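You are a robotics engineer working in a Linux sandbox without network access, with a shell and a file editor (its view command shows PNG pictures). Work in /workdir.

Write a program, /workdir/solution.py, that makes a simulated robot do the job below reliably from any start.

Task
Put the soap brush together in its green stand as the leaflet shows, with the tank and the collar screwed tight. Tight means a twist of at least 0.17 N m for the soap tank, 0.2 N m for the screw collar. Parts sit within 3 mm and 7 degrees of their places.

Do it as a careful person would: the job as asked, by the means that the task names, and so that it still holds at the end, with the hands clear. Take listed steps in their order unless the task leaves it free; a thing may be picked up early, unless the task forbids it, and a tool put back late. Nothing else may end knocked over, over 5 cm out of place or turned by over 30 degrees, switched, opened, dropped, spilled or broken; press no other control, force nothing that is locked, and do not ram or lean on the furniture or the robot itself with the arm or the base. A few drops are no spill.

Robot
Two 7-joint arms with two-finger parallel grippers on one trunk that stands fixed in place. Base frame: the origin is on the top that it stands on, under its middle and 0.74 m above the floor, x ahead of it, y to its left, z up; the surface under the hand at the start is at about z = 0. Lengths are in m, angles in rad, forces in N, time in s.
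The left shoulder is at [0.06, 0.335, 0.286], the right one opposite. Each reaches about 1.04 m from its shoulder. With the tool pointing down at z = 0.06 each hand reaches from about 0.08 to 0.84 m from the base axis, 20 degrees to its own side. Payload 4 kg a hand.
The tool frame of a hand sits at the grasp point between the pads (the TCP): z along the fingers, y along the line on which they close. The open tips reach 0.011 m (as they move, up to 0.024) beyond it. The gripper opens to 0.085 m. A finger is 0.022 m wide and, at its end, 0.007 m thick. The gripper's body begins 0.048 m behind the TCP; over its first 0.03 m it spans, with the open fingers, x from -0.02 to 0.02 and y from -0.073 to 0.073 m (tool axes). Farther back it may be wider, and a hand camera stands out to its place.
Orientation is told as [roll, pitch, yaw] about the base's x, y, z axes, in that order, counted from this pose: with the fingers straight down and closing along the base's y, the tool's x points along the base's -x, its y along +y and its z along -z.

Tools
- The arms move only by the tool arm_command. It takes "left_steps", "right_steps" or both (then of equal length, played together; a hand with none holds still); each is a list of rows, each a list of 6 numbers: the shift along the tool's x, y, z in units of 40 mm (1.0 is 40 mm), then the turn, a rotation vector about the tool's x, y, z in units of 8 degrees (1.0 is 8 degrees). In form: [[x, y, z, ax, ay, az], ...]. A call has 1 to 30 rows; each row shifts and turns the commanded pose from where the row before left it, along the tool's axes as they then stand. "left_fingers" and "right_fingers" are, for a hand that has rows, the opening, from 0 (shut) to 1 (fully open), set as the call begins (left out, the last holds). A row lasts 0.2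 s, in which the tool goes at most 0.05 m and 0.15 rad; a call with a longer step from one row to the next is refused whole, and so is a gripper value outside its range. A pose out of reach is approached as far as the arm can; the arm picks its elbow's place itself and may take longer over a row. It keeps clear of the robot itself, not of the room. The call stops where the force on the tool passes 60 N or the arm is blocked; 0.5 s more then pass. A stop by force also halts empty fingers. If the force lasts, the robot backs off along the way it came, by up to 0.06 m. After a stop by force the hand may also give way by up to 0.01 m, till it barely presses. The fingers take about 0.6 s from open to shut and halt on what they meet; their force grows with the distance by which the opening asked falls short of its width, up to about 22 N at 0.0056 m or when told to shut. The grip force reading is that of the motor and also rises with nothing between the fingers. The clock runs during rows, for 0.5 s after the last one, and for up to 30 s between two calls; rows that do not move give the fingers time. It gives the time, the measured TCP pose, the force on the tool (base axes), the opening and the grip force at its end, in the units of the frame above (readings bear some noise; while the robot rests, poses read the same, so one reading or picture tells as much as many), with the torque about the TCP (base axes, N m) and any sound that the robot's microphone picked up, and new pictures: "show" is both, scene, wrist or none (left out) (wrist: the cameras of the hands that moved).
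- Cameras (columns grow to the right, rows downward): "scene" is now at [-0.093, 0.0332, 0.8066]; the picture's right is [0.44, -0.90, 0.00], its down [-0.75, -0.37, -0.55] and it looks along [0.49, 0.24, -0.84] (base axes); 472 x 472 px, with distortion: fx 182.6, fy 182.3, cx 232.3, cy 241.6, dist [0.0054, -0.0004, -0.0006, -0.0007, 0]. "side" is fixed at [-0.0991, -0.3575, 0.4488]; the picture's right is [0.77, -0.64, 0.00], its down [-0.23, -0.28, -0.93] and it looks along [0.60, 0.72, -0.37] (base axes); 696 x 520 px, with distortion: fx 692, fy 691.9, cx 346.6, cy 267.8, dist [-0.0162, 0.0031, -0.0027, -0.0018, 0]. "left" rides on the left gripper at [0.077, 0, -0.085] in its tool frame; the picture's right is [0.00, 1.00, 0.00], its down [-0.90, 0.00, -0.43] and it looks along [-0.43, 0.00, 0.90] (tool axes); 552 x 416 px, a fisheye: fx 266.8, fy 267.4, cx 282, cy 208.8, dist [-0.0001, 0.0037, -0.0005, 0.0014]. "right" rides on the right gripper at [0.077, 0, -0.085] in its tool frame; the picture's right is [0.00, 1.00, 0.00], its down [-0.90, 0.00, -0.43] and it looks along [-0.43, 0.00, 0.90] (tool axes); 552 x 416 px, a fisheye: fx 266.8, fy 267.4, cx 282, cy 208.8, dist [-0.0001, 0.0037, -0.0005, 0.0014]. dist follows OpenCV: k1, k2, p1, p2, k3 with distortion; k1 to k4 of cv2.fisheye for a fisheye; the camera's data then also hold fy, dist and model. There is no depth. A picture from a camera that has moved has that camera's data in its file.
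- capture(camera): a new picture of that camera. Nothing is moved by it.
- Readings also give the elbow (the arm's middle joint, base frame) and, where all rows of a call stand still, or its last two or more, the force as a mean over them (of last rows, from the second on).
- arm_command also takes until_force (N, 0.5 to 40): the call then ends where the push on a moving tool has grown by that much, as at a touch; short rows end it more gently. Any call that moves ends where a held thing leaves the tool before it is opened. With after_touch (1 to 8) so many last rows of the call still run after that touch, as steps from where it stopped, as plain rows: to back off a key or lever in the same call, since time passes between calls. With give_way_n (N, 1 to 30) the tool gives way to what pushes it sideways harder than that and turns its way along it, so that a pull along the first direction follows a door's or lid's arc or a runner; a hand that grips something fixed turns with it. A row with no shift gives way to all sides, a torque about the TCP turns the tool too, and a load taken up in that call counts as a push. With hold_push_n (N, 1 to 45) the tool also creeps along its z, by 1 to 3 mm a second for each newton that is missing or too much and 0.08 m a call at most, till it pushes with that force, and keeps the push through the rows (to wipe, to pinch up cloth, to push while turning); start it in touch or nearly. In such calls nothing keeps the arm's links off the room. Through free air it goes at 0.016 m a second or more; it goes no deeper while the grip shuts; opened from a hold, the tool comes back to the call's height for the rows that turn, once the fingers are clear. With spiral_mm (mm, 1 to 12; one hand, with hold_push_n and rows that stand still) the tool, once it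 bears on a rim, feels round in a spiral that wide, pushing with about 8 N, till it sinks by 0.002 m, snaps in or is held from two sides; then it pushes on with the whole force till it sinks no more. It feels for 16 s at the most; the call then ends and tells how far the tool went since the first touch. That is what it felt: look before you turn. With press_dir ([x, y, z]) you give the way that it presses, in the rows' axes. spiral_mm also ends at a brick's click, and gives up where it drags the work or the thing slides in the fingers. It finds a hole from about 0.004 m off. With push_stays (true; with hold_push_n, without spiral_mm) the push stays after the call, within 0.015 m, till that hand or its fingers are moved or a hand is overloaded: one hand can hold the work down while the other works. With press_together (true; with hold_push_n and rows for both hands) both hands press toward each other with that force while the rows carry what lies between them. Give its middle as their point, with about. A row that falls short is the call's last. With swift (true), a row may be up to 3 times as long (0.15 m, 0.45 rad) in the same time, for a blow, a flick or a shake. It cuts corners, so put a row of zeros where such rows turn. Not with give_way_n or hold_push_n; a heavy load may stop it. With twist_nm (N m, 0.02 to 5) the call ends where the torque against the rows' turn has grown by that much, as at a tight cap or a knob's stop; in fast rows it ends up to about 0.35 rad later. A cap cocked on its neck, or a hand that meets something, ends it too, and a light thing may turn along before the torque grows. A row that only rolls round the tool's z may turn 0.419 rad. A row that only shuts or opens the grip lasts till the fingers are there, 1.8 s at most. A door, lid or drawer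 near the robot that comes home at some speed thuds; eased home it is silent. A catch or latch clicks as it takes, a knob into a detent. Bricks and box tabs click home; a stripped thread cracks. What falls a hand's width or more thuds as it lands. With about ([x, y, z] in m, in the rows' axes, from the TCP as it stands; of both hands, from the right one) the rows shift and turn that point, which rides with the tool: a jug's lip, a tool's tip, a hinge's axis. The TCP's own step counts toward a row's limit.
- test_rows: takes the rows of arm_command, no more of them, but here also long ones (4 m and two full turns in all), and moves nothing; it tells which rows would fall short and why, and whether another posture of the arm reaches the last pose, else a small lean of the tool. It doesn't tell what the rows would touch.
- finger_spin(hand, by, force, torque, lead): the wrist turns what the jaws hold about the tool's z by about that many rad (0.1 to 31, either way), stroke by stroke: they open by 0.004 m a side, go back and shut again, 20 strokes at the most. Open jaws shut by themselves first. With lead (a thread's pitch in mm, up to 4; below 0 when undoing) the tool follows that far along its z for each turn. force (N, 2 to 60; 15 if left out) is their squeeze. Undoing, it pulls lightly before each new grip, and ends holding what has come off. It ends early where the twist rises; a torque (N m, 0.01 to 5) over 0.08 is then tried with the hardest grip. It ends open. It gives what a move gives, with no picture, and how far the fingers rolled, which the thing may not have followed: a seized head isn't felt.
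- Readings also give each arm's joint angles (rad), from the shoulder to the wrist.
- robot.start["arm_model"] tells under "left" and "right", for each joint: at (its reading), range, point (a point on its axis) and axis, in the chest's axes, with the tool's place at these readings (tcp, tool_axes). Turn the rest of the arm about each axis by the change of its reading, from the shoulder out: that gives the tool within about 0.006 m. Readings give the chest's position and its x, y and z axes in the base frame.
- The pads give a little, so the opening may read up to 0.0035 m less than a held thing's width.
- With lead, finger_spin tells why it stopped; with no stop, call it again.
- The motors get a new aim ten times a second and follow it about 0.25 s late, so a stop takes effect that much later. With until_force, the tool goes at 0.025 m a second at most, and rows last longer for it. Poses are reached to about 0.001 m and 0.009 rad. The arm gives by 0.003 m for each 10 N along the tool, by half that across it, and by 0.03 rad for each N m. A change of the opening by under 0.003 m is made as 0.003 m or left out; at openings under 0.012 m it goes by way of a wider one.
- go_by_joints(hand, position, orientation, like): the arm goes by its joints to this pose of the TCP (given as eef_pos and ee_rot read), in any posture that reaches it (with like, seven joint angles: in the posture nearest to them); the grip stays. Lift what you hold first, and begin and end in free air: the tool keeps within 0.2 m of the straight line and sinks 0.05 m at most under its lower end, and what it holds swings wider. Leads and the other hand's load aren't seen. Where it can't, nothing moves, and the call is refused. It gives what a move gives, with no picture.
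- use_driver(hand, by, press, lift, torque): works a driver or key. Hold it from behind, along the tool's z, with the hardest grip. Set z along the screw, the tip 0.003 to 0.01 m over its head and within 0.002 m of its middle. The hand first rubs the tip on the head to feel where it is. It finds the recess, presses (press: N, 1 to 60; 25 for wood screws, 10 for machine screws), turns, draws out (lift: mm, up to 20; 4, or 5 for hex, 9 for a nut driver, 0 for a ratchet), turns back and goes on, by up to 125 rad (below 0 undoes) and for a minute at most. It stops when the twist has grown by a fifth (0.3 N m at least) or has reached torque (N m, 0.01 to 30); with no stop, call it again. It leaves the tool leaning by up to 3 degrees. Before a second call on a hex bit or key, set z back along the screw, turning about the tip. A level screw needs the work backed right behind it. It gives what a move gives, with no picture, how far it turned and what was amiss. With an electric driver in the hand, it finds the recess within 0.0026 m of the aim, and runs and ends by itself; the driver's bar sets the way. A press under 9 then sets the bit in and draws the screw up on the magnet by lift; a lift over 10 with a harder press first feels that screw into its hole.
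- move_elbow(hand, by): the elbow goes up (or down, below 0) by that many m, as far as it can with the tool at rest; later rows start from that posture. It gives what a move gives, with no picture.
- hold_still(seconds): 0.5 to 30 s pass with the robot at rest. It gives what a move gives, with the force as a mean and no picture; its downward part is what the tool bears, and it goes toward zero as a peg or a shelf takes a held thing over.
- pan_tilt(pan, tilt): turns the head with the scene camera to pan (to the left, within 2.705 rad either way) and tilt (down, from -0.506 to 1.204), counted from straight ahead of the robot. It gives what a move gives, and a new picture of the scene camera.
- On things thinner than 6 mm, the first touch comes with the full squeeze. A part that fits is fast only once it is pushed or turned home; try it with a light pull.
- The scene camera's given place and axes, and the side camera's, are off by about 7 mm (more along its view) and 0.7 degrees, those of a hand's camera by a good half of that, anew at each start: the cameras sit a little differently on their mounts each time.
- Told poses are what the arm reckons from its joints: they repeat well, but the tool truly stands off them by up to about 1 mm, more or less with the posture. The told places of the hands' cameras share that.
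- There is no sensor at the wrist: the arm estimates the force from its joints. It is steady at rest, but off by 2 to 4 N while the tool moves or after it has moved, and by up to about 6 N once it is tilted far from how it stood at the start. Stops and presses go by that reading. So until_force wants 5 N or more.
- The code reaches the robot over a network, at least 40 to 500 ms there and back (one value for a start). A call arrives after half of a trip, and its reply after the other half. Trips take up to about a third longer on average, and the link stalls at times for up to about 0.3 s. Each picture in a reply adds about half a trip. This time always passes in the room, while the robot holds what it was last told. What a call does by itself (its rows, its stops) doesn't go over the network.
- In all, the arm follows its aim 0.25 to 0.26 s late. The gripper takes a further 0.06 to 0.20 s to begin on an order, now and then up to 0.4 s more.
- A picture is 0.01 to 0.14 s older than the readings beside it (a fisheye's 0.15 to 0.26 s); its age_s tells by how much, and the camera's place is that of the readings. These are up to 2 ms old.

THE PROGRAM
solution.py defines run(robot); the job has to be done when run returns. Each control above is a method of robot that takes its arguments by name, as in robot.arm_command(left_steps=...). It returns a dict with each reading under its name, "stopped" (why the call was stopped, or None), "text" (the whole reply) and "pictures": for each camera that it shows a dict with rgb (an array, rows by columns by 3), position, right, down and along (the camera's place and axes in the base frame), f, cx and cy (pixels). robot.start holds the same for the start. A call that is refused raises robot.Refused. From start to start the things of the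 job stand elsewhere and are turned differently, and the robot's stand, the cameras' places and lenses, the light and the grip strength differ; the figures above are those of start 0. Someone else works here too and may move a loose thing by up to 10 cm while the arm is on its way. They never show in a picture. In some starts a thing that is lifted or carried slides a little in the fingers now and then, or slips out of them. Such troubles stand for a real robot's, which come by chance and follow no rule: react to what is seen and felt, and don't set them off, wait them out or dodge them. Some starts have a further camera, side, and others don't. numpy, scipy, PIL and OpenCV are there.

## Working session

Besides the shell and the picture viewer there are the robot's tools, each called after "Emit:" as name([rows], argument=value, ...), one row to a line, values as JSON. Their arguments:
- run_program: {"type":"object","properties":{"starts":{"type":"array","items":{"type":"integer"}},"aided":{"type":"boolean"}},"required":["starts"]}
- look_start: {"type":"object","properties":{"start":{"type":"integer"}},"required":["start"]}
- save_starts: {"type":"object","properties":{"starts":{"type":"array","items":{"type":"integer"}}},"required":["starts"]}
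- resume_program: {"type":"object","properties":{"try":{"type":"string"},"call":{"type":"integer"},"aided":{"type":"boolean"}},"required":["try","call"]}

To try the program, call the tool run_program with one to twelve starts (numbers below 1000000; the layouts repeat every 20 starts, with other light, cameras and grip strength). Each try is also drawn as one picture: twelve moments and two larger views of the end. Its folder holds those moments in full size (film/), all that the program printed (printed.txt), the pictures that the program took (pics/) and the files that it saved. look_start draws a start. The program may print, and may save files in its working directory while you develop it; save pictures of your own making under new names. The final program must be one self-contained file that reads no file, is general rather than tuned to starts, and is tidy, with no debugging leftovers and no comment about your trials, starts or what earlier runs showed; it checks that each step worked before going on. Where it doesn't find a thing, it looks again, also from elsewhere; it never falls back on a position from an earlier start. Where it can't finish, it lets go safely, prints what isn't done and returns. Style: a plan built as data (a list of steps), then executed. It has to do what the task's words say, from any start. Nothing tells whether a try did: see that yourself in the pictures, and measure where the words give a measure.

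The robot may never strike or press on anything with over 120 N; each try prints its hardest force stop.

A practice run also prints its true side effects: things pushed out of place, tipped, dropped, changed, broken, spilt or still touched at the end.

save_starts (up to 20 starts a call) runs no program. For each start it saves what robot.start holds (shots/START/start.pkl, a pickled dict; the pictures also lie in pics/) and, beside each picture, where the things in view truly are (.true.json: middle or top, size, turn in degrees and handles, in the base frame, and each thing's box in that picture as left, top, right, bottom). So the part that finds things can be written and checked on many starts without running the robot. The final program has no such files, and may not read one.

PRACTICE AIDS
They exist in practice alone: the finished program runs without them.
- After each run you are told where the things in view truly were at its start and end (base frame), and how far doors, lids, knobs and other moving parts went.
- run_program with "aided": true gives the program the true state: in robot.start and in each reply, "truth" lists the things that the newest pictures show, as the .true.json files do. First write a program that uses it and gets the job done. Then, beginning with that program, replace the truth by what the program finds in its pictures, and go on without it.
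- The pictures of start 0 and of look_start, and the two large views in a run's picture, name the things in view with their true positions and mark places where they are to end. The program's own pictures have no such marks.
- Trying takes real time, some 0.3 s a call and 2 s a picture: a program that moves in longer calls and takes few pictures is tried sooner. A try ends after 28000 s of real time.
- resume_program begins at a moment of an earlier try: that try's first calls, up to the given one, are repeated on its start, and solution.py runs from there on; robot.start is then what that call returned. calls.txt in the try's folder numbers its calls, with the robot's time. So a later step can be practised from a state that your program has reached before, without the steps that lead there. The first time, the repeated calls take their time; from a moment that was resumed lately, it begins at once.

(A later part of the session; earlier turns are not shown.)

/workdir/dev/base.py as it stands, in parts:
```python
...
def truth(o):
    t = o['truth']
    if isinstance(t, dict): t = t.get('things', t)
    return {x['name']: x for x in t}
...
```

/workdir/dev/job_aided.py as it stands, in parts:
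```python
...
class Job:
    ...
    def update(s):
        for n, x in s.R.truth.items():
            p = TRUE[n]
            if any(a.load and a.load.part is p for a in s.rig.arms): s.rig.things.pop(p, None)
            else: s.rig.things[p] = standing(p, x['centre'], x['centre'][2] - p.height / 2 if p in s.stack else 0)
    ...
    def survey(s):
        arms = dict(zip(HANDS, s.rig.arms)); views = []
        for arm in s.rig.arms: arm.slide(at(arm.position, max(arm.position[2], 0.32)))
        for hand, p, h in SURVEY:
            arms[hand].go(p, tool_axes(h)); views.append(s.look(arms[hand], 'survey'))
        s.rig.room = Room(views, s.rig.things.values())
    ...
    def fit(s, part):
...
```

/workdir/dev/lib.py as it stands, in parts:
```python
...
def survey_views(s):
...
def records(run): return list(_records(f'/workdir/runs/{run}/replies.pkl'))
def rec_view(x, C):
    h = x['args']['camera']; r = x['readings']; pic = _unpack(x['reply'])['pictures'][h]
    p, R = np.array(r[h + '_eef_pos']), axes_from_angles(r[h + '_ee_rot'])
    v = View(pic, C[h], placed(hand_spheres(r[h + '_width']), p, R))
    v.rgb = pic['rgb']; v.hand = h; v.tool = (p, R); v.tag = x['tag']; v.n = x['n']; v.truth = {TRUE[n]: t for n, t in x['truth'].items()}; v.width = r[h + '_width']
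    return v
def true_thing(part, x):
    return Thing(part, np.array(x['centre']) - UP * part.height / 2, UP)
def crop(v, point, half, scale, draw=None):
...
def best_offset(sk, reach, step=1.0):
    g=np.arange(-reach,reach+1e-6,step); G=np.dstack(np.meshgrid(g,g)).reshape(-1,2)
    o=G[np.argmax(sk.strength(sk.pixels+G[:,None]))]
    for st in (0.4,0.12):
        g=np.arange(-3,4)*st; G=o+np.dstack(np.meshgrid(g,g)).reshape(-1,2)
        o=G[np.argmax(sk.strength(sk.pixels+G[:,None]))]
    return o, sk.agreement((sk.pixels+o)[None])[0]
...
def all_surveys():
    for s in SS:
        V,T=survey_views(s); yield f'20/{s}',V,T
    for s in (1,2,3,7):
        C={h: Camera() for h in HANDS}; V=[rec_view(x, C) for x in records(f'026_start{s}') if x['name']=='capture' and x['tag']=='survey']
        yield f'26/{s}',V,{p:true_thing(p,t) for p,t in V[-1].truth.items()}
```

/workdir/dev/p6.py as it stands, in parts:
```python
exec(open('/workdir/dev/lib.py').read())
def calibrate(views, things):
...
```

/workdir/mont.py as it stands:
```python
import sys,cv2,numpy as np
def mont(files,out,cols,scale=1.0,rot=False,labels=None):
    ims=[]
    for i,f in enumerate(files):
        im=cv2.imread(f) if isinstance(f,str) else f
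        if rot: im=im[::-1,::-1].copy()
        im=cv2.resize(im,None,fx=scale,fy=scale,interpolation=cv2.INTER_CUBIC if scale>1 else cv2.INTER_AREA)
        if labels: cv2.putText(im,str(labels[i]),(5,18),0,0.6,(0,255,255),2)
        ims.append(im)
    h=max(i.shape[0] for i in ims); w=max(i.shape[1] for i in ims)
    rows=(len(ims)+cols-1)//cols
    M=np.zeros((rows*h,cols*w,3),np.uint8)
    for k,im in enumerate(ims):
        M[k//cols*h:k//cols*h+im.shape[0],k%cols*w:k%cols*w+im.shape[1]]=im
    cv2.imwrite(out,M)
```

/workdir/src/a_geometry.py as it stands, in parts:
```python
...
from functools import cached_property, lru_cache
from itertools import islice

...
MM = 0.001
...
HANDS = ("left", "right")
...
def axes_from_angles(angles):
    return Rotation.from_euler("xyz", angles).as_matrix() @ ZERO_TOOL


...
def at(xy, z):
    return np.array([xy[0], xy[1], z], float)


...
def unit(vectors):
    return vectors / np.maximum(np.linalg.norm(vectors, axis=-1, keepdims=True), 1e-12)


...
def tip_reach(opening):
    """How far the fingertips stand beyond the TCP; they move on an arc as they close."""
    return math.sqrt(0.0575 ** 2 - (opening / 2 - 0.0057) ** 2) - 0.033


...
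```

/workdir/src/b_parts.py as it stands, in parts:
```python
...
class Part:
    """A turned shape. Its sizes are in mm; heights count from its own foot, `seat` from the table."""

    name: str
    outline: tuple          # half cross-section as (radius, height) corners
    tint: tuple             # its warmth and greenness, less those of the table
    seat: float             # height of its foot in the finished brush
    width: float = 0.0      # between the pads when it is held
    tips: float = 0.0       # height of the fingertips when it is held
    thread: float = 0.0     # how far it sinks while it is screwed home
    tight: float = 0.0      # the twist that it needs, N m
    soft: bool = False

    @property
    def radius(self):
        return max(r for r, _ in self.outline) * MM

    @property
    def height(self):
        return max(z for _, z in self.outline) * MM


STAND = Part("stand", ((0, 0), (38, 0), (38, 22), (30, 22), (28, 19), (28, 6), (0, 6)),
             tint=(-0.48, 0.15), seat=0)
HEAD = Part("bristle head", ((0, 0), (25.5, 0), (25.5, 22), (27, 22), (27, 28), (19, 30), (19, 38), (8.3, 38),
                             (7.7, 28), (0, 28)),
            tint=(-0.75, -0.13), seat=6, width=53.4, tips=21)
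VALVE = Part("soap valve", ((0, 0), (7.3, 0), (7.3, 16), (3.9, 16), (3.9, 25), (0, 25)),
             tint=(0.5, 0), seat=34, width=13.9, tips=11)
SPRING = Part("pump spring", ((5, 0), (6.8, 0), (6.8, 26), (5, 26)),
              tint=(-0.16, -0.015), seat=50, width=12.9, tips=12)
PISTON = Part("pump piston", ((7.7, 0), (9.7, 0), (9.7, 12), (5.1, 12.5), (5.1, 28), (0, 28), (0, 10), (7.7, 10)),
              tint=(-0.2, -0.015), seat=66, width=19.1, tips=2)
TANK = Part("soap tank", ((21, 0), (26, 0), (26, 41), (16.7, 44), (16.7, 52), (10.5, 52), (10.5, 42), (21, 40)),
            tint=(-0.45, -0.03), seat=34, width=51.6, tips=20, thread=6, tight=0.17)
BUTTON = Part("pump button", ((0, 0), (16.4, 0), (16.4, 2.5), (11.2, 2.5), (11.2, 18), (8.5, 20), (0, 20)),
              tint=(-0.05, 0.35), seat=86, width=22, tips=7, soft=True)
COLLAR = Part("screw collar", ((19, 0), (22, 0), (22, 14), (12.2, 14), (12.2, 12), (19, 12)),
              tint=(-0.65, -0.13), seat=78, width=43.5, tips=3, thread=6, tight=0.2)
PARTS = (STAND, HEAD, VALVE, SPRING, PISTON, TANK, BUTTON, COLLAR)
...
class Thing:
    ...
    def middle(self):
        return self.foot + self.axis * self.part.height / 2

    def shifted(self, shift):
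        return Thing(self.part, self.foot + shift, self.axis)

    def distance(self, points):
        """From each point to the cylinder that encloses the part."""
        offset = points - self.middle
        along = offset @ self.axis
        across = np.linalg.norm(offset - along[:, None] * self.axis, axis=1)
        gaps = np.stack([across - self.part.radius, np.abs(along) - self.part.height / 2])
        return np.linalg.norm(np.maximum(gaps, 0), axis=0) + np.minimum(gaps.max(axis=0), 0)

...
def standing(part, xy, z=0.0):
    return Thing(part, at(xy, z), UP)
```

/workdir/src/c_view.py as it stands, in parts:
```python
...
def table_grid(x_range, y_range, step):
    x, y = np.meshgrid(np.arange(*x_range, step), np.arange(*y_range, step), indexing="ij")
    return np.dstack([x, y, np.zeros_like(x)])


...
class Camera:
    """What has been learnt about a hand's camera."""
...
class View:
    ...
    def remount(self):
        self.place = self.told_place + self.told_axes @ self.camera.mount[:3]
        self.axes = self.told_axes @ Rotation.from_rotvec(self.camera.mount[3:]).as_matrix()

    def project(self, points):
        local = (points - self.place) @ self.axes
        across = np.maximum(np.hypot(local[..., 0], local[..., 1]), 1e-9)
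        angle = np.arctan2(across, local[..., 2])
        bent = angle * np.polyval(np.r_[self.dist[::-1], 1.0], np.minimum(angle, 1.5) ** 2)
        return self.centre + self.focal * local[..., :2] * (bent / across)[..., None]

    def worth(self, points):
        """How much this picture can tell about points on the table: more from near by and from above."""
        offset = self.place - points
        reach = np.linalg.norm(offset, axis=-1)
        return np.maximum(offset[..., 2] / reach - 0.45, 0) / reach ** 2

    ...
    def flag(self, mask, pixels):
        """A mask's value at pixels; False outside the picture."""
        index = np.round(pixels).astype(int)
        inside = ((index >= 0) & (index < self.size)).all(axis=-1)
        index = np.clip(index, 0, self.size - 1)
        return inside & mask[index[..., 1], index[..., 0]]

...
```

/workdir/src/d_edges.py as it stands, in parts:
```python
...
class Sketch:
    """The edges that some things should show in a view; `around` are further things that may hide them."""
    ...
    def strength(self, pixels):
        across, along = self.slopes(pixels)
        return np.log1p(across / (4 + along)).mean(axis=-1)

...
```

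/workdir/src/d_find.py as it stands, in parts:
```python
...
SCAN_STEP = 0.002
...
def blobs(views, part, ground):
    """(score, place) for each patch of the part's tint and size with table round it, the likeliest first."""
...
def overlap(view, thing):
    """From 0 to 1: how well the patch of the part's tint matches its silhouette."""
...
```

```bash
cd /workdir && cat >> src/d_find.py <<'E'


def nearest_views(views, point):
    worths = [view.worth(point) * view.flag(view.usable, view.project(point)) for view in views]
    return [views[k] for k in np.argsort(worths)[:-5:-1] if worths[k] > 0]


def judge(views, thing, reach):
    """The thing where it best fits, and a merit: each picture is fitted by itself, as the cameras may be askew."""
    shifts, merits = [np.zeros(3)], []
    for view in nearest_views(views, thing.middle):
        shift, agreement = fit([view], [thing], reach)
        if agreement:
            shifts.append(shift)
            merits.append(agreement * overlap(view, thing.shifted(shift)))
    return (thing.shifted(np.median(shifts[1:], axis=0)), np.mean(merits)) if merits else (thing, 0.0)


def apart(a, b):
    return min(a.distance(b.middle[None])[0], b.distance(a.middle[None])[0]) > 0


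def search(views, parts, known, ground, reach):
    """Those of the parts that the pictures show standing on this piece of the table, clear of the known things."""
    options = []
    for part in parts:
        found = [(standing(part, place), score) for score, place in blobs(views, part, ground)]
        found = [(thing, score) for thing, score in found if all(apart(thing, other) for other in known)][:4]
        judged = [(*judge(views, thing, reach), score) for thing, score in found]
        options.append([(thing, merit * score) for thing, merit, score in judged] + [(None, 0.55 * part.merit)])
    choices = (choice for choice in product(*options)
               if all(apart(a, b) for a, b in combinations([thing for thing, _ in choice if thing], 2)))
    return {thing.part: thing for thing, _ in max(choices, key=lambda choice: sum(m for _, m in choice)) if thing}


def calibrate(views, things, reach):
    """Corrects the cameras' mounts till all pictures agree on where the things stand."""
    cameras = list({view.camera: None for view in views})
    sights = []
    for view, (k, thing) in product(views, enumerate(things)):
        shift, agreement = fit([view], [thing], reach)
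        if agreement > 0.3:
            sights.append((view, k, view.project(thing.middle + shift)))

    def misses(unknowns):
        mounts, shifts = np.split(unknowns, [6 * len(cameras)])
        for camera, mount in zip(cameras, mounts.reshape(-1, 6)):
            camera.mount = mount * MM
        for view in views:
            view.remount()
        middles = [thing.middle + at(shift, 0) * MM for thing, shift in zip(things, shifts.reshape(-1, 2))]
        seen = [(view.project(middles[k]) - pixel) / view.focal * np.linalg.norm(middles[k] - view.place) / (0.7 * MM)
                for view, k, pixel in sights]
        return np.r_[np.ravel(seen), mounts / np.tile([3, 3, 5, 6, 6, 6], len(cameras))]

    start = np.r_[np.ravel([camera.mount / MM for camera in cameras]), np.zeros(2 * len(things))]
    solved = least_squares(misses, start, loss="soft_l1").x
    misses(solved)
    for thing, shift in zip(things, solved[6 * len(cameras):].reshape(-1, 2)):
        thing.foot = thing.foot + at(shift, 0) * MM
E
sed -i 's/^from itertools import islice/from itertools import combinations, islice, product/' src/a_geometry.py
python3 - <<'E'
s=open('src/b_parts.py').read()
s=s.replace('''    seat: float             # height''','''    merit: float            # how well it usually matches this shape and tint
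    seat: float             # height''')
for t,m in [('(-0.48, 0.15)',0.45),('(-0.75, -0.13)',0.55),('(0.5, 0)',0.42),('(-0.16, -0.015)',0.26),('(-0.2, -0.015)',0.44),('(-0.45, -0.03)',0.45),('(-0.05, 0.35)',0.52),('(-0.65, -0.13)',0.52)]:
    s=s.replace(f'tint={t},',f'tint={t}, merit={m},')
open('src/b_parts.py','w').write(s)
E
cat >> dev/lib.py <<'E'
def do_survey(V):
    ground=table_grid((0.05,0.7),(-0.35,0.65),SCAN_STEP)
    F=search(V,[p for p in PARTS if p.radius>0.012],[],ground,0.012)
    calibrate(V,list(F.values()),0.012)
    F.update(search(V,[p for p in PARTS if p not in F],list(F.values()),ground,0.004))
    calibrate(V,list(F.values()),0.003)
    return F
E
cat > dev/p8.py <<'E'
exec(open('/workdir/dev/lib.py').read())
for s in (1,2,3,7):
    C={h:Camera() for h in HANDS}; R=[x for x in records(f'026_start{s}') if x['name']=='capture']
    V=[rec_view(x,C) for x in R if x['tag']=='survey']; t0=time.time(); F=do_survey(V)
    print(s,round(time.time()-t0,1),[np.round(c.mount*1000,1).tolist() for c in C.values()],[round(np.linalg.norm(F[p].foot-true_thing(p,V[-1].truth[p]).foot)*1000,1) for p in PARTS])
    line=''
    for x in R:
        tag=x['tag'].split()[0]
        if tag not in('hover','close','aside','after'): continue
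        v=rec_view(x,C); p=[q for q in PARTS if x['tag'].endswith(q.name)][0]; k=PARTS.index(p)
        tt=lambda q:true_thing(q,v.truth[q]); ax=v.tool[1][:,:2].T
        if tag in('hover','close'):
            sh,a=fit([v],[tt(p)],0.008); line+=f'{tag[0]} {np.round(ax@sh*1000,1)} {a:.2f} {overlap(v,tt(p).shifted(sh)):.2f} | '
        elif tag=='aside':
            base=[STAND] if k==1 else [HEAD] if k<6 else [TANK]
            sh,a=fit([v],[tt(q) for q in base],0.008,around=[tt(q) for q in PARTS[:k] if q not in base]); line+=f'aside {np.round(ax@sh*1000,1)} {a:.2f} | '
        else:
            sh,a=fit([v],[tt(p)],0.004,around=[tt(q) for q in PARTS[:k]]); print(' ',p.name.split()[1][:4],v.hand[0],line+f'after {np.round(ax@sh*1000,1)} {a:.2f} {overlap(v,tt(p).shifted(sh)):.2f}'); line=''
E
python3 dev/p8.py
```

```text
1 6.7 [[7.2, 1.2, 0.5, 2.2, -2.7, 2.2], [4.6, -1.2, -5.3, 9.4, 3.1, 2.2]] [np.float64(1.3), np.float64(1.8), np.float64(0.8), np.float64(2.3), np.float64(0.2), np.float64(2.3), np.float64(1.0), np.float64(1.4)]
  head l h [-1.4  2.6] 0.85 0.92 | c [-1.3  2.3] 0.74 0.91 | aside [0.4 2.9] 0.69 | after [-0.6  1.8] 0.82 0.90
  valv l h [0.8 3.1] 0.81 0.90 | c [0.2 2.9] 0.83 0.88 | aside [1.  2.6] 0.87 | after [1.4 2.7] 0.79 0.68
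  spri l h [1.  2.6] 0.60 0.81 | c [0.6 3.1] 0.65 0.73 | aside [1.  2.6] 0.87 | after [4.1 2.7] 0.55 0.56
  pist l h [0.3 2.2] 0.78 0.89 | c [-0.1  2. ] 0.84 0.92 | aside [0.5 2.5] 0.86 | after [0.4 2.7] 0.77 0.80
  tank l h [1.  2.5] 0.73 0.88 | c [0.5 2.5] 0.77 0.89 | aside [0.3 2.1] 0.78 | after [-0.2  2.4] 0.73 0.82
2 6.0 [[2.6, -2.5, -2.2, -1.7, 7.8, -12.5], [1.2, -2.2, -4.3, -3.0, -1.0, -1.2]] [np.float64(1.5), np.float64(0.9), np.float64(1.2), np.float64(2.2), np.float64(1.2), np.float64(0.9), np.float64(1.6), np.float64(1.8)]
  head r h [-0.5  0.5] 0.82 0.91 | c [-0.1  1.2] 0.75 0.90 | aside [-0.9  0.7] 0.61 | after [-0.6  0.3] 0.68 0.90
  valv r h [0.  1.1] 0.68 0.77 | c [-0.6  1.1] 0.67 0.85 | aside [0.2 0.3] 0.75 | after [-0.6 -0.1] 0.70 0.67
  spri r h [0.5 0.8] 0.67 0.56 | c [0.6 1. ] 0.73 0.51 | aside [0.7 1.6] 0.74 | after [-0.4  0.7] 0.66 0.60
  pist r h [0.5 1.2] 0.58 0.26 | c [0.4 1.3] 0.68 0.25 | aside [1.1 1.3] 0.70 | after [-0.1  1. ] 0.78 0.63
  tank r h [-0.2  0.6] 0.64 0.82 | c [-0.4  0.6] 0.73 0.86 | aside [0.9 1.3] 0.66 | after [-0.6  0.6] 0.72 0.76
3 6.6 [[1.9, 4.1, -9.7, -6.4, -0.1, -9.4], [0.0, -2.8, 0.3, -1.0, 0.2, 2.8]] [np.float64(1.6), np.float64(0.9), np.float64(1.2), np.float64(1.4), np.float64(1.5), np.float64(1.3), np.float64(1.7), np.float64(1.8)]
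  head l h [ 0.3 -0. ] 0.82 0.89 | c [ 0.8 -0.3] 0.77 0.90 | aside [ 0.  -1.9] 0.63 | after [ 0.1 -1.4] 0.65 0.89
  valv l h [ 0.6 -0.2] 0.70 0.88 | c [ 0.4 -0.5] 0.81 0.86 | aside [ 0.6 -1. ] 0.75 | after [ 0.7 -1.5] 0.72 0.67
  spri l h [-0.2 -0.8] 0.66 0.78 | c [-0.1 -0.3] 0.52 0.84 | aside [-0.  -1.2] 0.77 | after [-0.2 -1.1] 0.83 0.53
  pist r h [0.9 0.4] 0.66 0.84 | c [0.5 1. ] 0.59 0.83 | aside [ 1.8 -0.1] 0.83 | after [ 1.3 -0.3] 0.71 0.48
  tank r h [ 1.3 -0.2] 0.70 0.84 | c [ 0.8 -0.1] 0.76 0.87 | aside [ 1.1 -0.7] 0.74 | after [1. 0.] 0.63 0.68
  butt r h [ 1.4 -1.3] 0.78 0.94 | c [ 1.  -0.7] 0.79 0.94 | aside [ 1.4 -0.3] 0.75 | after [ 1.1 -0.3] 0.83 0.90
  coll r h [-1.7  0.3] 0.97 0.93 | c [-1.4  0.1] 0.92 0.92 | aside [-2.   0.8] 0.93 | after [-1.1  0.3] 0.94 0.62
7 6.4 [[4.5, -1.5, 3.8, -7.5, 1.1, -1.4], [2.2, 1.1, 5.9, -5.7, -1.3, -0.0]] [np.float64(1.3), np.float64(1.5), np.float64(3.1), np.float64(1.7), np.float64(2.7), np.float64(0.9), np.float64(1.3), np.float64(2.2)]
  head l h [-1.8  0.1] 0.80 0.92 | c [-2.1  0.5] 0.67 0.90 | aside [-0.6  1.7] 0.68 | after [-1.3  1.8] 0.72 0.86
  valv l h [-0.6 -1.1] 0.74 0.89 | c [-1.1 -0.6] 0.71 0.88 | aside [-0.7  0.8] 0.79 | after [-0.9  1.2] 0.69 0.62
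  spri l h [-0.6 -0.5] 0.58 0.77 | c [-1.4 -0.2] 0.57 0.68 | aside [0.1 1. ] 0.72 | after [-2.   0.3] 0.63 0.38
  pist l h [-1.9 -0.2] 0.67 0.66 | c [-2.5  0.4] 0.68 0.73 | aside [-1.2  1.4] 0.85 | after [-1.5  1. ] 0.72 0.77
  tank l h [-2.   0.7] 0.69 0.87 | c [-2.9  1. ] 0.68 0.88 | aside [-1.   0.8] 0.75 | after [-1.9  1.1] 0.69 0.71
  butt l h [-0.1 -0.5] 0.80 0.94 | c [-0.8 -0.3] 0.71 0.95 | aside [0.9 0.5] 0.74 | after [-0.8 -0.3] 0.72 0.92
  coll l h [ 0.7 -0.7] 0.87 0.92 | c [-0.1  0.2] 0.82 0.92 | aside [0.1 0.1] 0.90 | after [-0.1  0.1] 0.92 0.62
```

```bash
cd /workdir && cat > dev/p9.py <<'E'
exec(open('/workdir/dev/lib.py').read())
ims=[]
for s,h in ((2,'right'),(7,'right'),(3,'left')):
    C={h:Camera() for h in HANDS}; R=[x for x in records(f'026_start{s}') if x['name']=='capture']
    V=[rec_view(x,C) for x in R if x['tag']=='survey']; F=do_survey(V)
    v=[v for v in V if v.hand==h][1]; p,A=v.tool; w=v.width; tip=tip_reach(w); print(w,tip)
    for sd in (-1,1):
        c=[(11,7,-30),(11,7,0),(11,0,0),(-11,0,0),(-11,0,-30)]
        c=np.array([(x*MM,sd*(w/2+y*MM),tip+z*MM) for x,y,z in c])
        P=np.vstack([np.linspace(a,b,15) for a,b in zip(c,c[1:])])@A.T+p
        ims.append(crop(v,p+A@[0,sd*w/2,tip-0.015],50,6,[(v.project(P),(0,255,255))]))
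mont(ims[::2]+ims[1::2],'/workdir/m.png',3)
E
python3 dev/p9.py
```

```text
0.0851 0.011139862935899567
0.0851 0.011139862935899567
0.0851 0.011139862935899567
```

View /workdir/m.png

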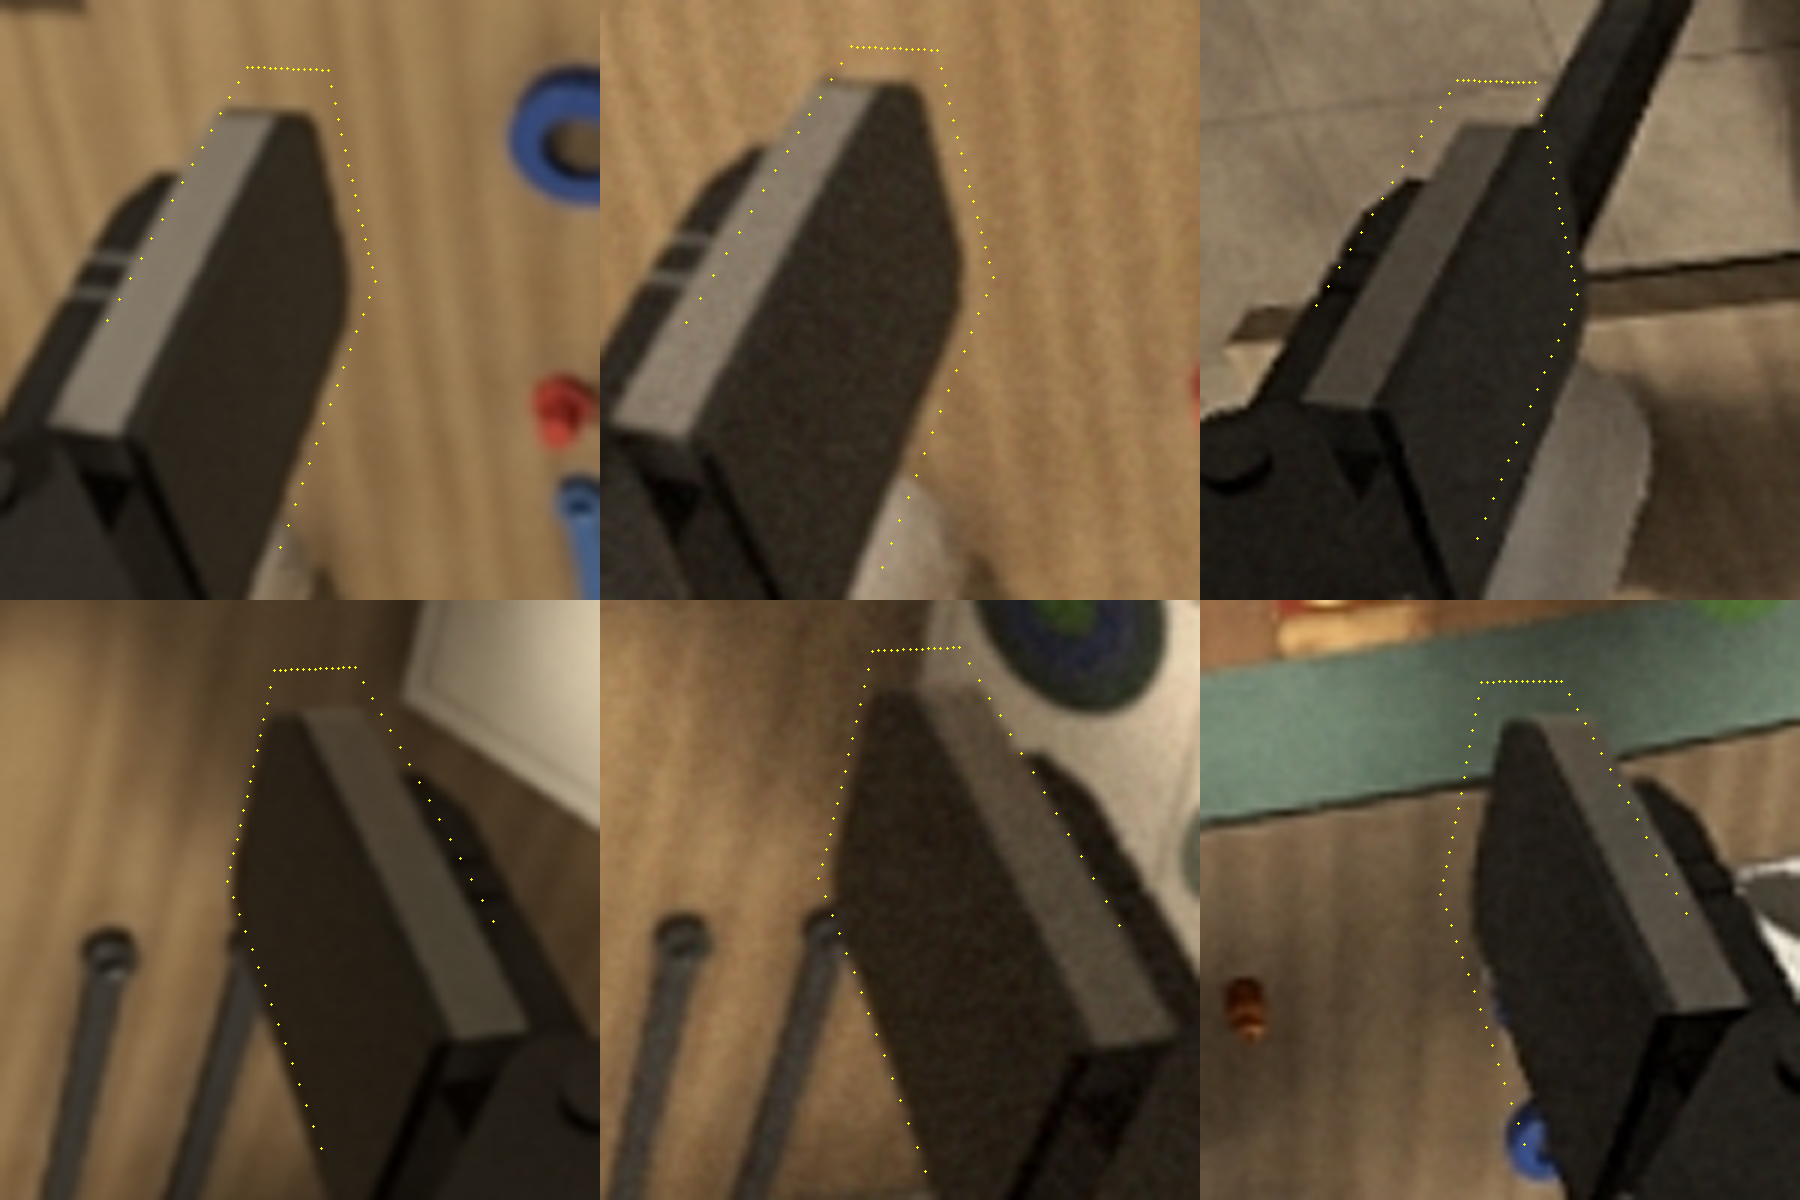

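```bash
cd /workdir && cat > dev/p10.py <<'E'
exec(open('/workdir/dev/lib.py').read())
import copy
if not os.path.exists('/workdir/dev/fingercams.pkl'):
    out=[]
    for name,V,T in all_surveys():
        F=do_survey(V); print(name,len(F),[round(float(np.linalg.norm(F[p].foot-T[p].foot))*1000,1) for p in PARTS if p in F])
        for h in HANDS:
            W=[v for v in V if v.hand==h]; v=W[0]
            out.append(dict(name=name,h=h,slopes=np.median([w.slopes for w in W],axis=0).astype(np.float32),mount=v.camera.mount.copy(),focal=v.focal,centre=v.centre,dist=v.dist))
    pickle.dump(out,open('/workdir/dev/fingercams.pkl','wb'))
D=pickle.load(open('/workdir/dev/fingercams.pkl','rb'))
print(np.round(np.mean([d['mount'] for d in D],0)*1000,1),np.round(np.std([d['mount'] for d in D],0)*1000,1))
v0=survey_views(0)[0][0]; x=pickle.load(open('/workdir/runs/020_start0/survey.pkl','rb')); x=[a for a in x if a['hand']!='scene'][0]
A=axes_from_angles(x['rot']); tp=A.T@(v0.told_place-x['pos']); ta=A.T@v0.told_axes; print(tp,ta)
def mk(d,zero=False):
    v=copy.copy(v0); v.told_place=tp; v.told_axes=ta; v.camera=Camera(); v.camera.mount=d['mount']*(not zero); v.focal,v.centre,v.dist=d['focal'],d['centre'],d['dist']; v.remount(); v.slopes=d['slopes']; return v
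def lines(P):
    y0,y1,y2,zt,zb,a,b,zt2=P
    return [((a,y0+1,zt),(a,y2,zt)),((7,y0,zt2),(-7,y0,zt2)),((-b,y0,zt-4),(-b,y0,zt-24)),((a,y1,zt-2),(a,y1,zb+2)),((a,y2,zt-2),(a,y2,zb+2)),((a,y1,zb),(a,y2,zb))]
def sketch(v,P,sd):
    sk=Sketch.__new__(Sketch); sk.view=v
    pts=np.vstack([np.linspace(a,b,10) for a,b in lines(P)]); dirs=np.repeat([unit(np.subtract(b,a)) for a,b in lines(P)],10,0)*[1,sd,1]
    sk.points=(pts+[0,42.55,0])*[1,sd,1]*MM; sk.pixels=v.project(sk.points); sk.normals=unit(v.project(sk.points+1e-4*dirs)-sk.pixels)[:,::-1]*[1,-1]; return sk
VV=[mk(d) for d in D]
P=np.array([0.5,3,7,6.5,-31,11,11,7.5])
from scipy.optimize import minimize
for it in range(4):
    O={(i,sd):best_offset(sketch(v,P,sd),8) for i,v in enumerate(VV) for sd in (-1,1)}
    def cost(Q):
        Q=Q.copy(); Q[5]=11
        return -np.mean([(lambda sk:sk.strength((sk.pixels+o)[None])[0])(sketch(VV[i],Q,sd)) for (i,sd),(o,a) in O.items()])
    o=np.array([[O[i,sd][0] for sd in (-1,1)] for i in range(len(VV))]); print('offsets mean',o.mean(0).round(2).tolist(),'sd',o.std(0).round(2).tolist(),'agree',np.min([a for _,a in O.values()]).round(2))
    m=np.array([(o[:,1,0]-o[:,0,0]).mean()/2,o[:,:,1].mean()])
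    O={(i,sd):(o-m*[sd,1],a) for (i,sd),(o,a) in O.items()}
    r=minimize(cost,P,method='Nelder-Mead',options=dict(initial_simplex=np.vstack([P,P+0.5*np.eye(8)]),maxfev=250)); P=r.x; P[5]=11; print(P.round(2),r.fun)
o=np.array([[best_offset(sketch(mk(d,True),P,sd),25)[0] for sd in (-1,1)] for d in D]); print('zero mount',o.mean(0).round(2).tolist(),o.std(0).round(2).tolist(),np.abs(o).max())
E
python3 dev/p10.py
```

```text
20/0 8 [1.7, 1.5, 0.6, 0.6, 2.0, 0.4, 1.3, 1.1]
20/1 8 [1.4, 1.9, 0.6, 3.5, 0.4, 2.6, 1.2, 1.5]
20/2 8 [1.9, 0.9, 1.2, 1.2, 1.1, 0.7, 1.3, 1.5]
20/4 8 [1.0, 2.2, 1.4, 1.0, 1.2, 1.3, 1.1, 0.6]
20/5 8 [2.3, 1.3, 2.3, 2.3, 1.0, 1.3, 1.8, 1.6]
20/7 8 [1.7, 1.4, 2.3, 1.1, 2.3, 0.6, 1.7, 2.1]
20/8 8 [1.1, 2.0, 1.1, 0.8, 1.7, 1.9, 1.2, 1.8]
20/10 8 [1.9, 1.6, 1.6, 2.2, 1.4, 0.9, 1.8, 1.7]
20/12 8 [0.2, 1.2, 1.5, 1.3, 1.2, 0.9, 1.4, 1.0]
20/14 8 [2.0, 2.0, 1.6, 2.4, 1.2, 1.2, 1.8, 1.1]
20/15 8 [0.9, 2.3, 1.7, 1.6, 2.6, 1.7, 1.8, 1.6]
20/17 8 [1.6, 2.1, 1.3, 1.9, 1.6, 1.1, 1.1, 1.7]
26/1 8 [1.3, 1.8, 0.8, 2.3, 0.2, 2.3, 1.0, 1.4]
26/2 8 [1.5, 0.9, 1.2, 2.2, 1.2, 0.9, 1.6, 1.8]
26/3 8 [1.6, 0.9, 1.2, 1.4, 1.5, 1.3, 1.7, 1.8]
26/7 8 [1.3, 1.5, 3.1, 1.7, 2.7, 0.9, 1.3, 2.2]
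[ 2.3 -0.6  2.1 -3.1 -0.4 -1.4] [2.9 1.9 4.9 5.4 4.1 5.2]
[ 0.07677514  0.0008846  -0.08505084] [[ 1.47130842e-03 -9.02285771e-01 -4.31135967e-01]
 [ 9.99998462e-01  9.15828753e-04  1.49597100e-03]
 [-9.54946635e-04 -4.31137505e-01  9.02285731e-01]]
offsets mean [[4.72, -5.86], [3.69, -5.46]] sd [[3.88, 3.46], [3.2, 3.69]] agree 0.01
[  0.6    2.98   7.07   6.53 -30.79  11.    11.08   7.52] -0.9758292629580131
offsets mean [[3.31, -5.1], [2.97, -5.48]] sd [[4.56, 3.83], [2.88, 3.27]] agree 0.01
[  0.8    3.14   7.18   6.41 -30.05  11.    10.9    7.42] -1.0174543381739505
offsets mean [[3.85, -5.48], [2.64, -6.53]] sd [[4.72, 3.29], [3.46, 2.67]] agree 0.01
[  0.75   3.13   8.03   5.75 -29.26  11.    10.34   8.29] -1.21433859521584
offsets mean [[4.73, -5.07], [2.94, -6.72]] sd [[3.94, 4.12], [3.32, 2.83]] agree 0.02
[  0.58   3.08   8.5    5.52 -29.11  11.     9.61   8.63] -1.0970640162812115
zero mount [[1.12, -14.13], [-2.16, -19.99]] [[9.97, 12.71], [11.41, 10.19]] 26.56/workdir/src/d_edges.py:81: RuntimeWarning: invalid value encountered in log1p
  return np.log1p(across / (4 + along)).mean(axis=-1)
```

```bash
cd /workdir && rm dev/fingercams.pkl && sed -i 's/slopes=np.median(\[w.slopes for w in W\],axis=0)/slopes=np.square(np.mean([np.sqrt(w.slopes[...,:1]+w.slopes[...,2:]) for w in W],axis=0))*np.mean([w.slopes\/(1e-3+w.slopes[...,:1]+w.slopes[...,2:]) for w in W],axis=0)/; s/; print(name,len(F).*$//' dev/p10.py && sed -i 's/slopes=np.square(\(.*\),axis=0).astype(np.float32),mount/slopes=(np.square(\1,axis=0)).astype(np.float32),mount/' dev/p10.py && python3 dev/p10.py; python3 - <<'E'
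exec(open('/workdir/dev/lib.py').read())
C={h:Camera() for h in HANDS}
for x in records('026_start7')[:70]:
    if x['name']=='capture':
        v=rec_view(x,C); p,A=v.tool; print(v.hand,x['tag'],np.round(A.T@(v.told_place-p)*1000,2),np.round(Rotation.from_matrix(A.T@v.told_axes).as_euler('xyz'),4))
E
```

```text
[ 2.3 -0.6  2.1 -3.1 -0.4 -1.4] [2.9 1.9 4.9 5.4 4.1 5.2]
[ 0.07677514  0.0008846  -0.08505084] [[ 1.47130842e-03 -9.02285771e-01 -4.31135967e-01]
 [ 9.99998462e-01  9.15828753e-04  1.49597100e-03]
 [-9.54946635e-04 -4.31137505e-01  9.02285731e-01]]
offsets mean [[6.29, -0.84], [1.84, -2.58]] sd [[1.43, 1.82], [1.37, 2.93]] agree 0.45
[ -0.4    1.71   6.74   7.43 -29.7   11.     9.51   9.  ] -2.093879251781007
offsets mean [[4.04, 0.95], [4.13, -0.66]] sd [[1.48, 1.66], [1.38, 2.11]] agree 0.6
[ -0.47   1.69   6.73   7.16 -29.08  11.     9.31   8.83] -2.153995775160975
offsets mean [[4.21, 0.43], [3.96, -1.34]] sd [[1.41, 1.72], [1.44, 2.21]] agree 0.62
[ -0.64   1.74   6.72   7.27 -26.61  11.     8.96   8.39] -2.3526754104354857
offsets mean [[3.95, 1.4], [4.34, 0.09]] sd [[1.69, 2.26], [1.56, 2.63]] agree 0.71
[ -0.54   1.76   6.65   6.95 -27.12  11.     9.19   8.65] -2.530495776029829
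zero mount [[-2.23, 1.12], [0.52, 1.36]] [[6.29, 5.39], [7.98, 5.19]] 19.76
left survey [ 7.844e+01  8.000e-02 -8.514e+01] [-4.4520e-01  1.5000e-03  1.5706e+00]
left survey [ 78.46   0.24 -85.44] [-4.4360e-01  1.4000e-03  1.5707e+00]
right survey [ 77.66   0.94 -85.14] [-4.4640e-01  1.1000e-03  1.5794e+00]
right survey [ 77.46  -1.07 -85.11] [-4.4380e-01  1.0000e-03  1.5707e+00]
right survey [ 75.56  -0.89 -85.5 ] [-4.4340e-01 -1.0000e-04  1.5684e+00]
right survey [ 7.599e+01 -7.000e-02 -8.535e+01] [-4.4450e-01  7.0000e-04  1.5716e+00]
right survey [ 75.68   0.42 -85.15] [-4.449e-01  1.000e-04  1.570e+00]
left survey [ 76.8   -1.79 -85.3 ] [-4.448e-01 -1.000e-04  1.570e+00]
left survey [ 77.    -2.09 -85.2 ] [-4.445e-01  3.000e-04  1.570e+00]
left survey [ 75.47  -0.25 -85.55] [-4.4540e-01  1.2000e-03  1.5701e+00]
left hover bristle head [ 7.497e+01  2.000e-02 -8.535e+01] [-4.4490e-01 -1.0000e-04  1.5711e+00]
left close bristle head [ 75.07   0.52 -85.75] [-0.4456 -0.      1.5713]
left gripped bristle head [ 7.527e+01  2.000e-02 -8.515e+01] [-4.4520e-01 -6.0000e-04  1.5716e+00]
left lifted bristle head [ 75.67  -0.18 -85.45] [-4.4520e-01 -4.0000e-04  1.5712e+00]
left aside bristle head [ 75.41   0.99 -85.05] [-4.4450e-01  5.0000e-04  1.5698e+00]
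left over bristle head [ 75.45   1.33 -85.65] [-4.4460e-01 -9.0000e-04  1.5705e+00]
left seated bristle head [ 75.46   0.6  -85.3 ] [-4.4660e-01  4.0000e-04  1.5699e+00]
left after bristle head [ 76.08   0.43 -84.92] [-0.447   0.002   1.5702]
left hover soap valve [ 75.52  -1.6  -85.2 ] [-4.4330e-01 -8.0000e-04  1.5691e+00]
left close soap valve [ 75.31  -0.96 -85.2 ] [-0.4443 -0.      1.5695]
left gripped soap valve [ 75.66  -1.03 -85.3 ] [-4.4410e-01 -5.0000e-04  1.5701e+00]
left lifted soap valve [ 76.32  -1.1  -84.75] [-4.457e-01 -9.000e-04  1.570e+00]
left aside soap valve [ 75.11   0.38 -85.25] [-4.4660e-01 -1.0000e-03  1.5701e+00]
left over soap valve [ 74.75   0.84 -85.9 ] [-4.4430e-01 -9.0000e-04  1.5704e+00]
left seated soap valve [ 75.2    0.62 -85.2 ] [-4.4460e-01 -8.0000e-04  1.5702e+00]
```

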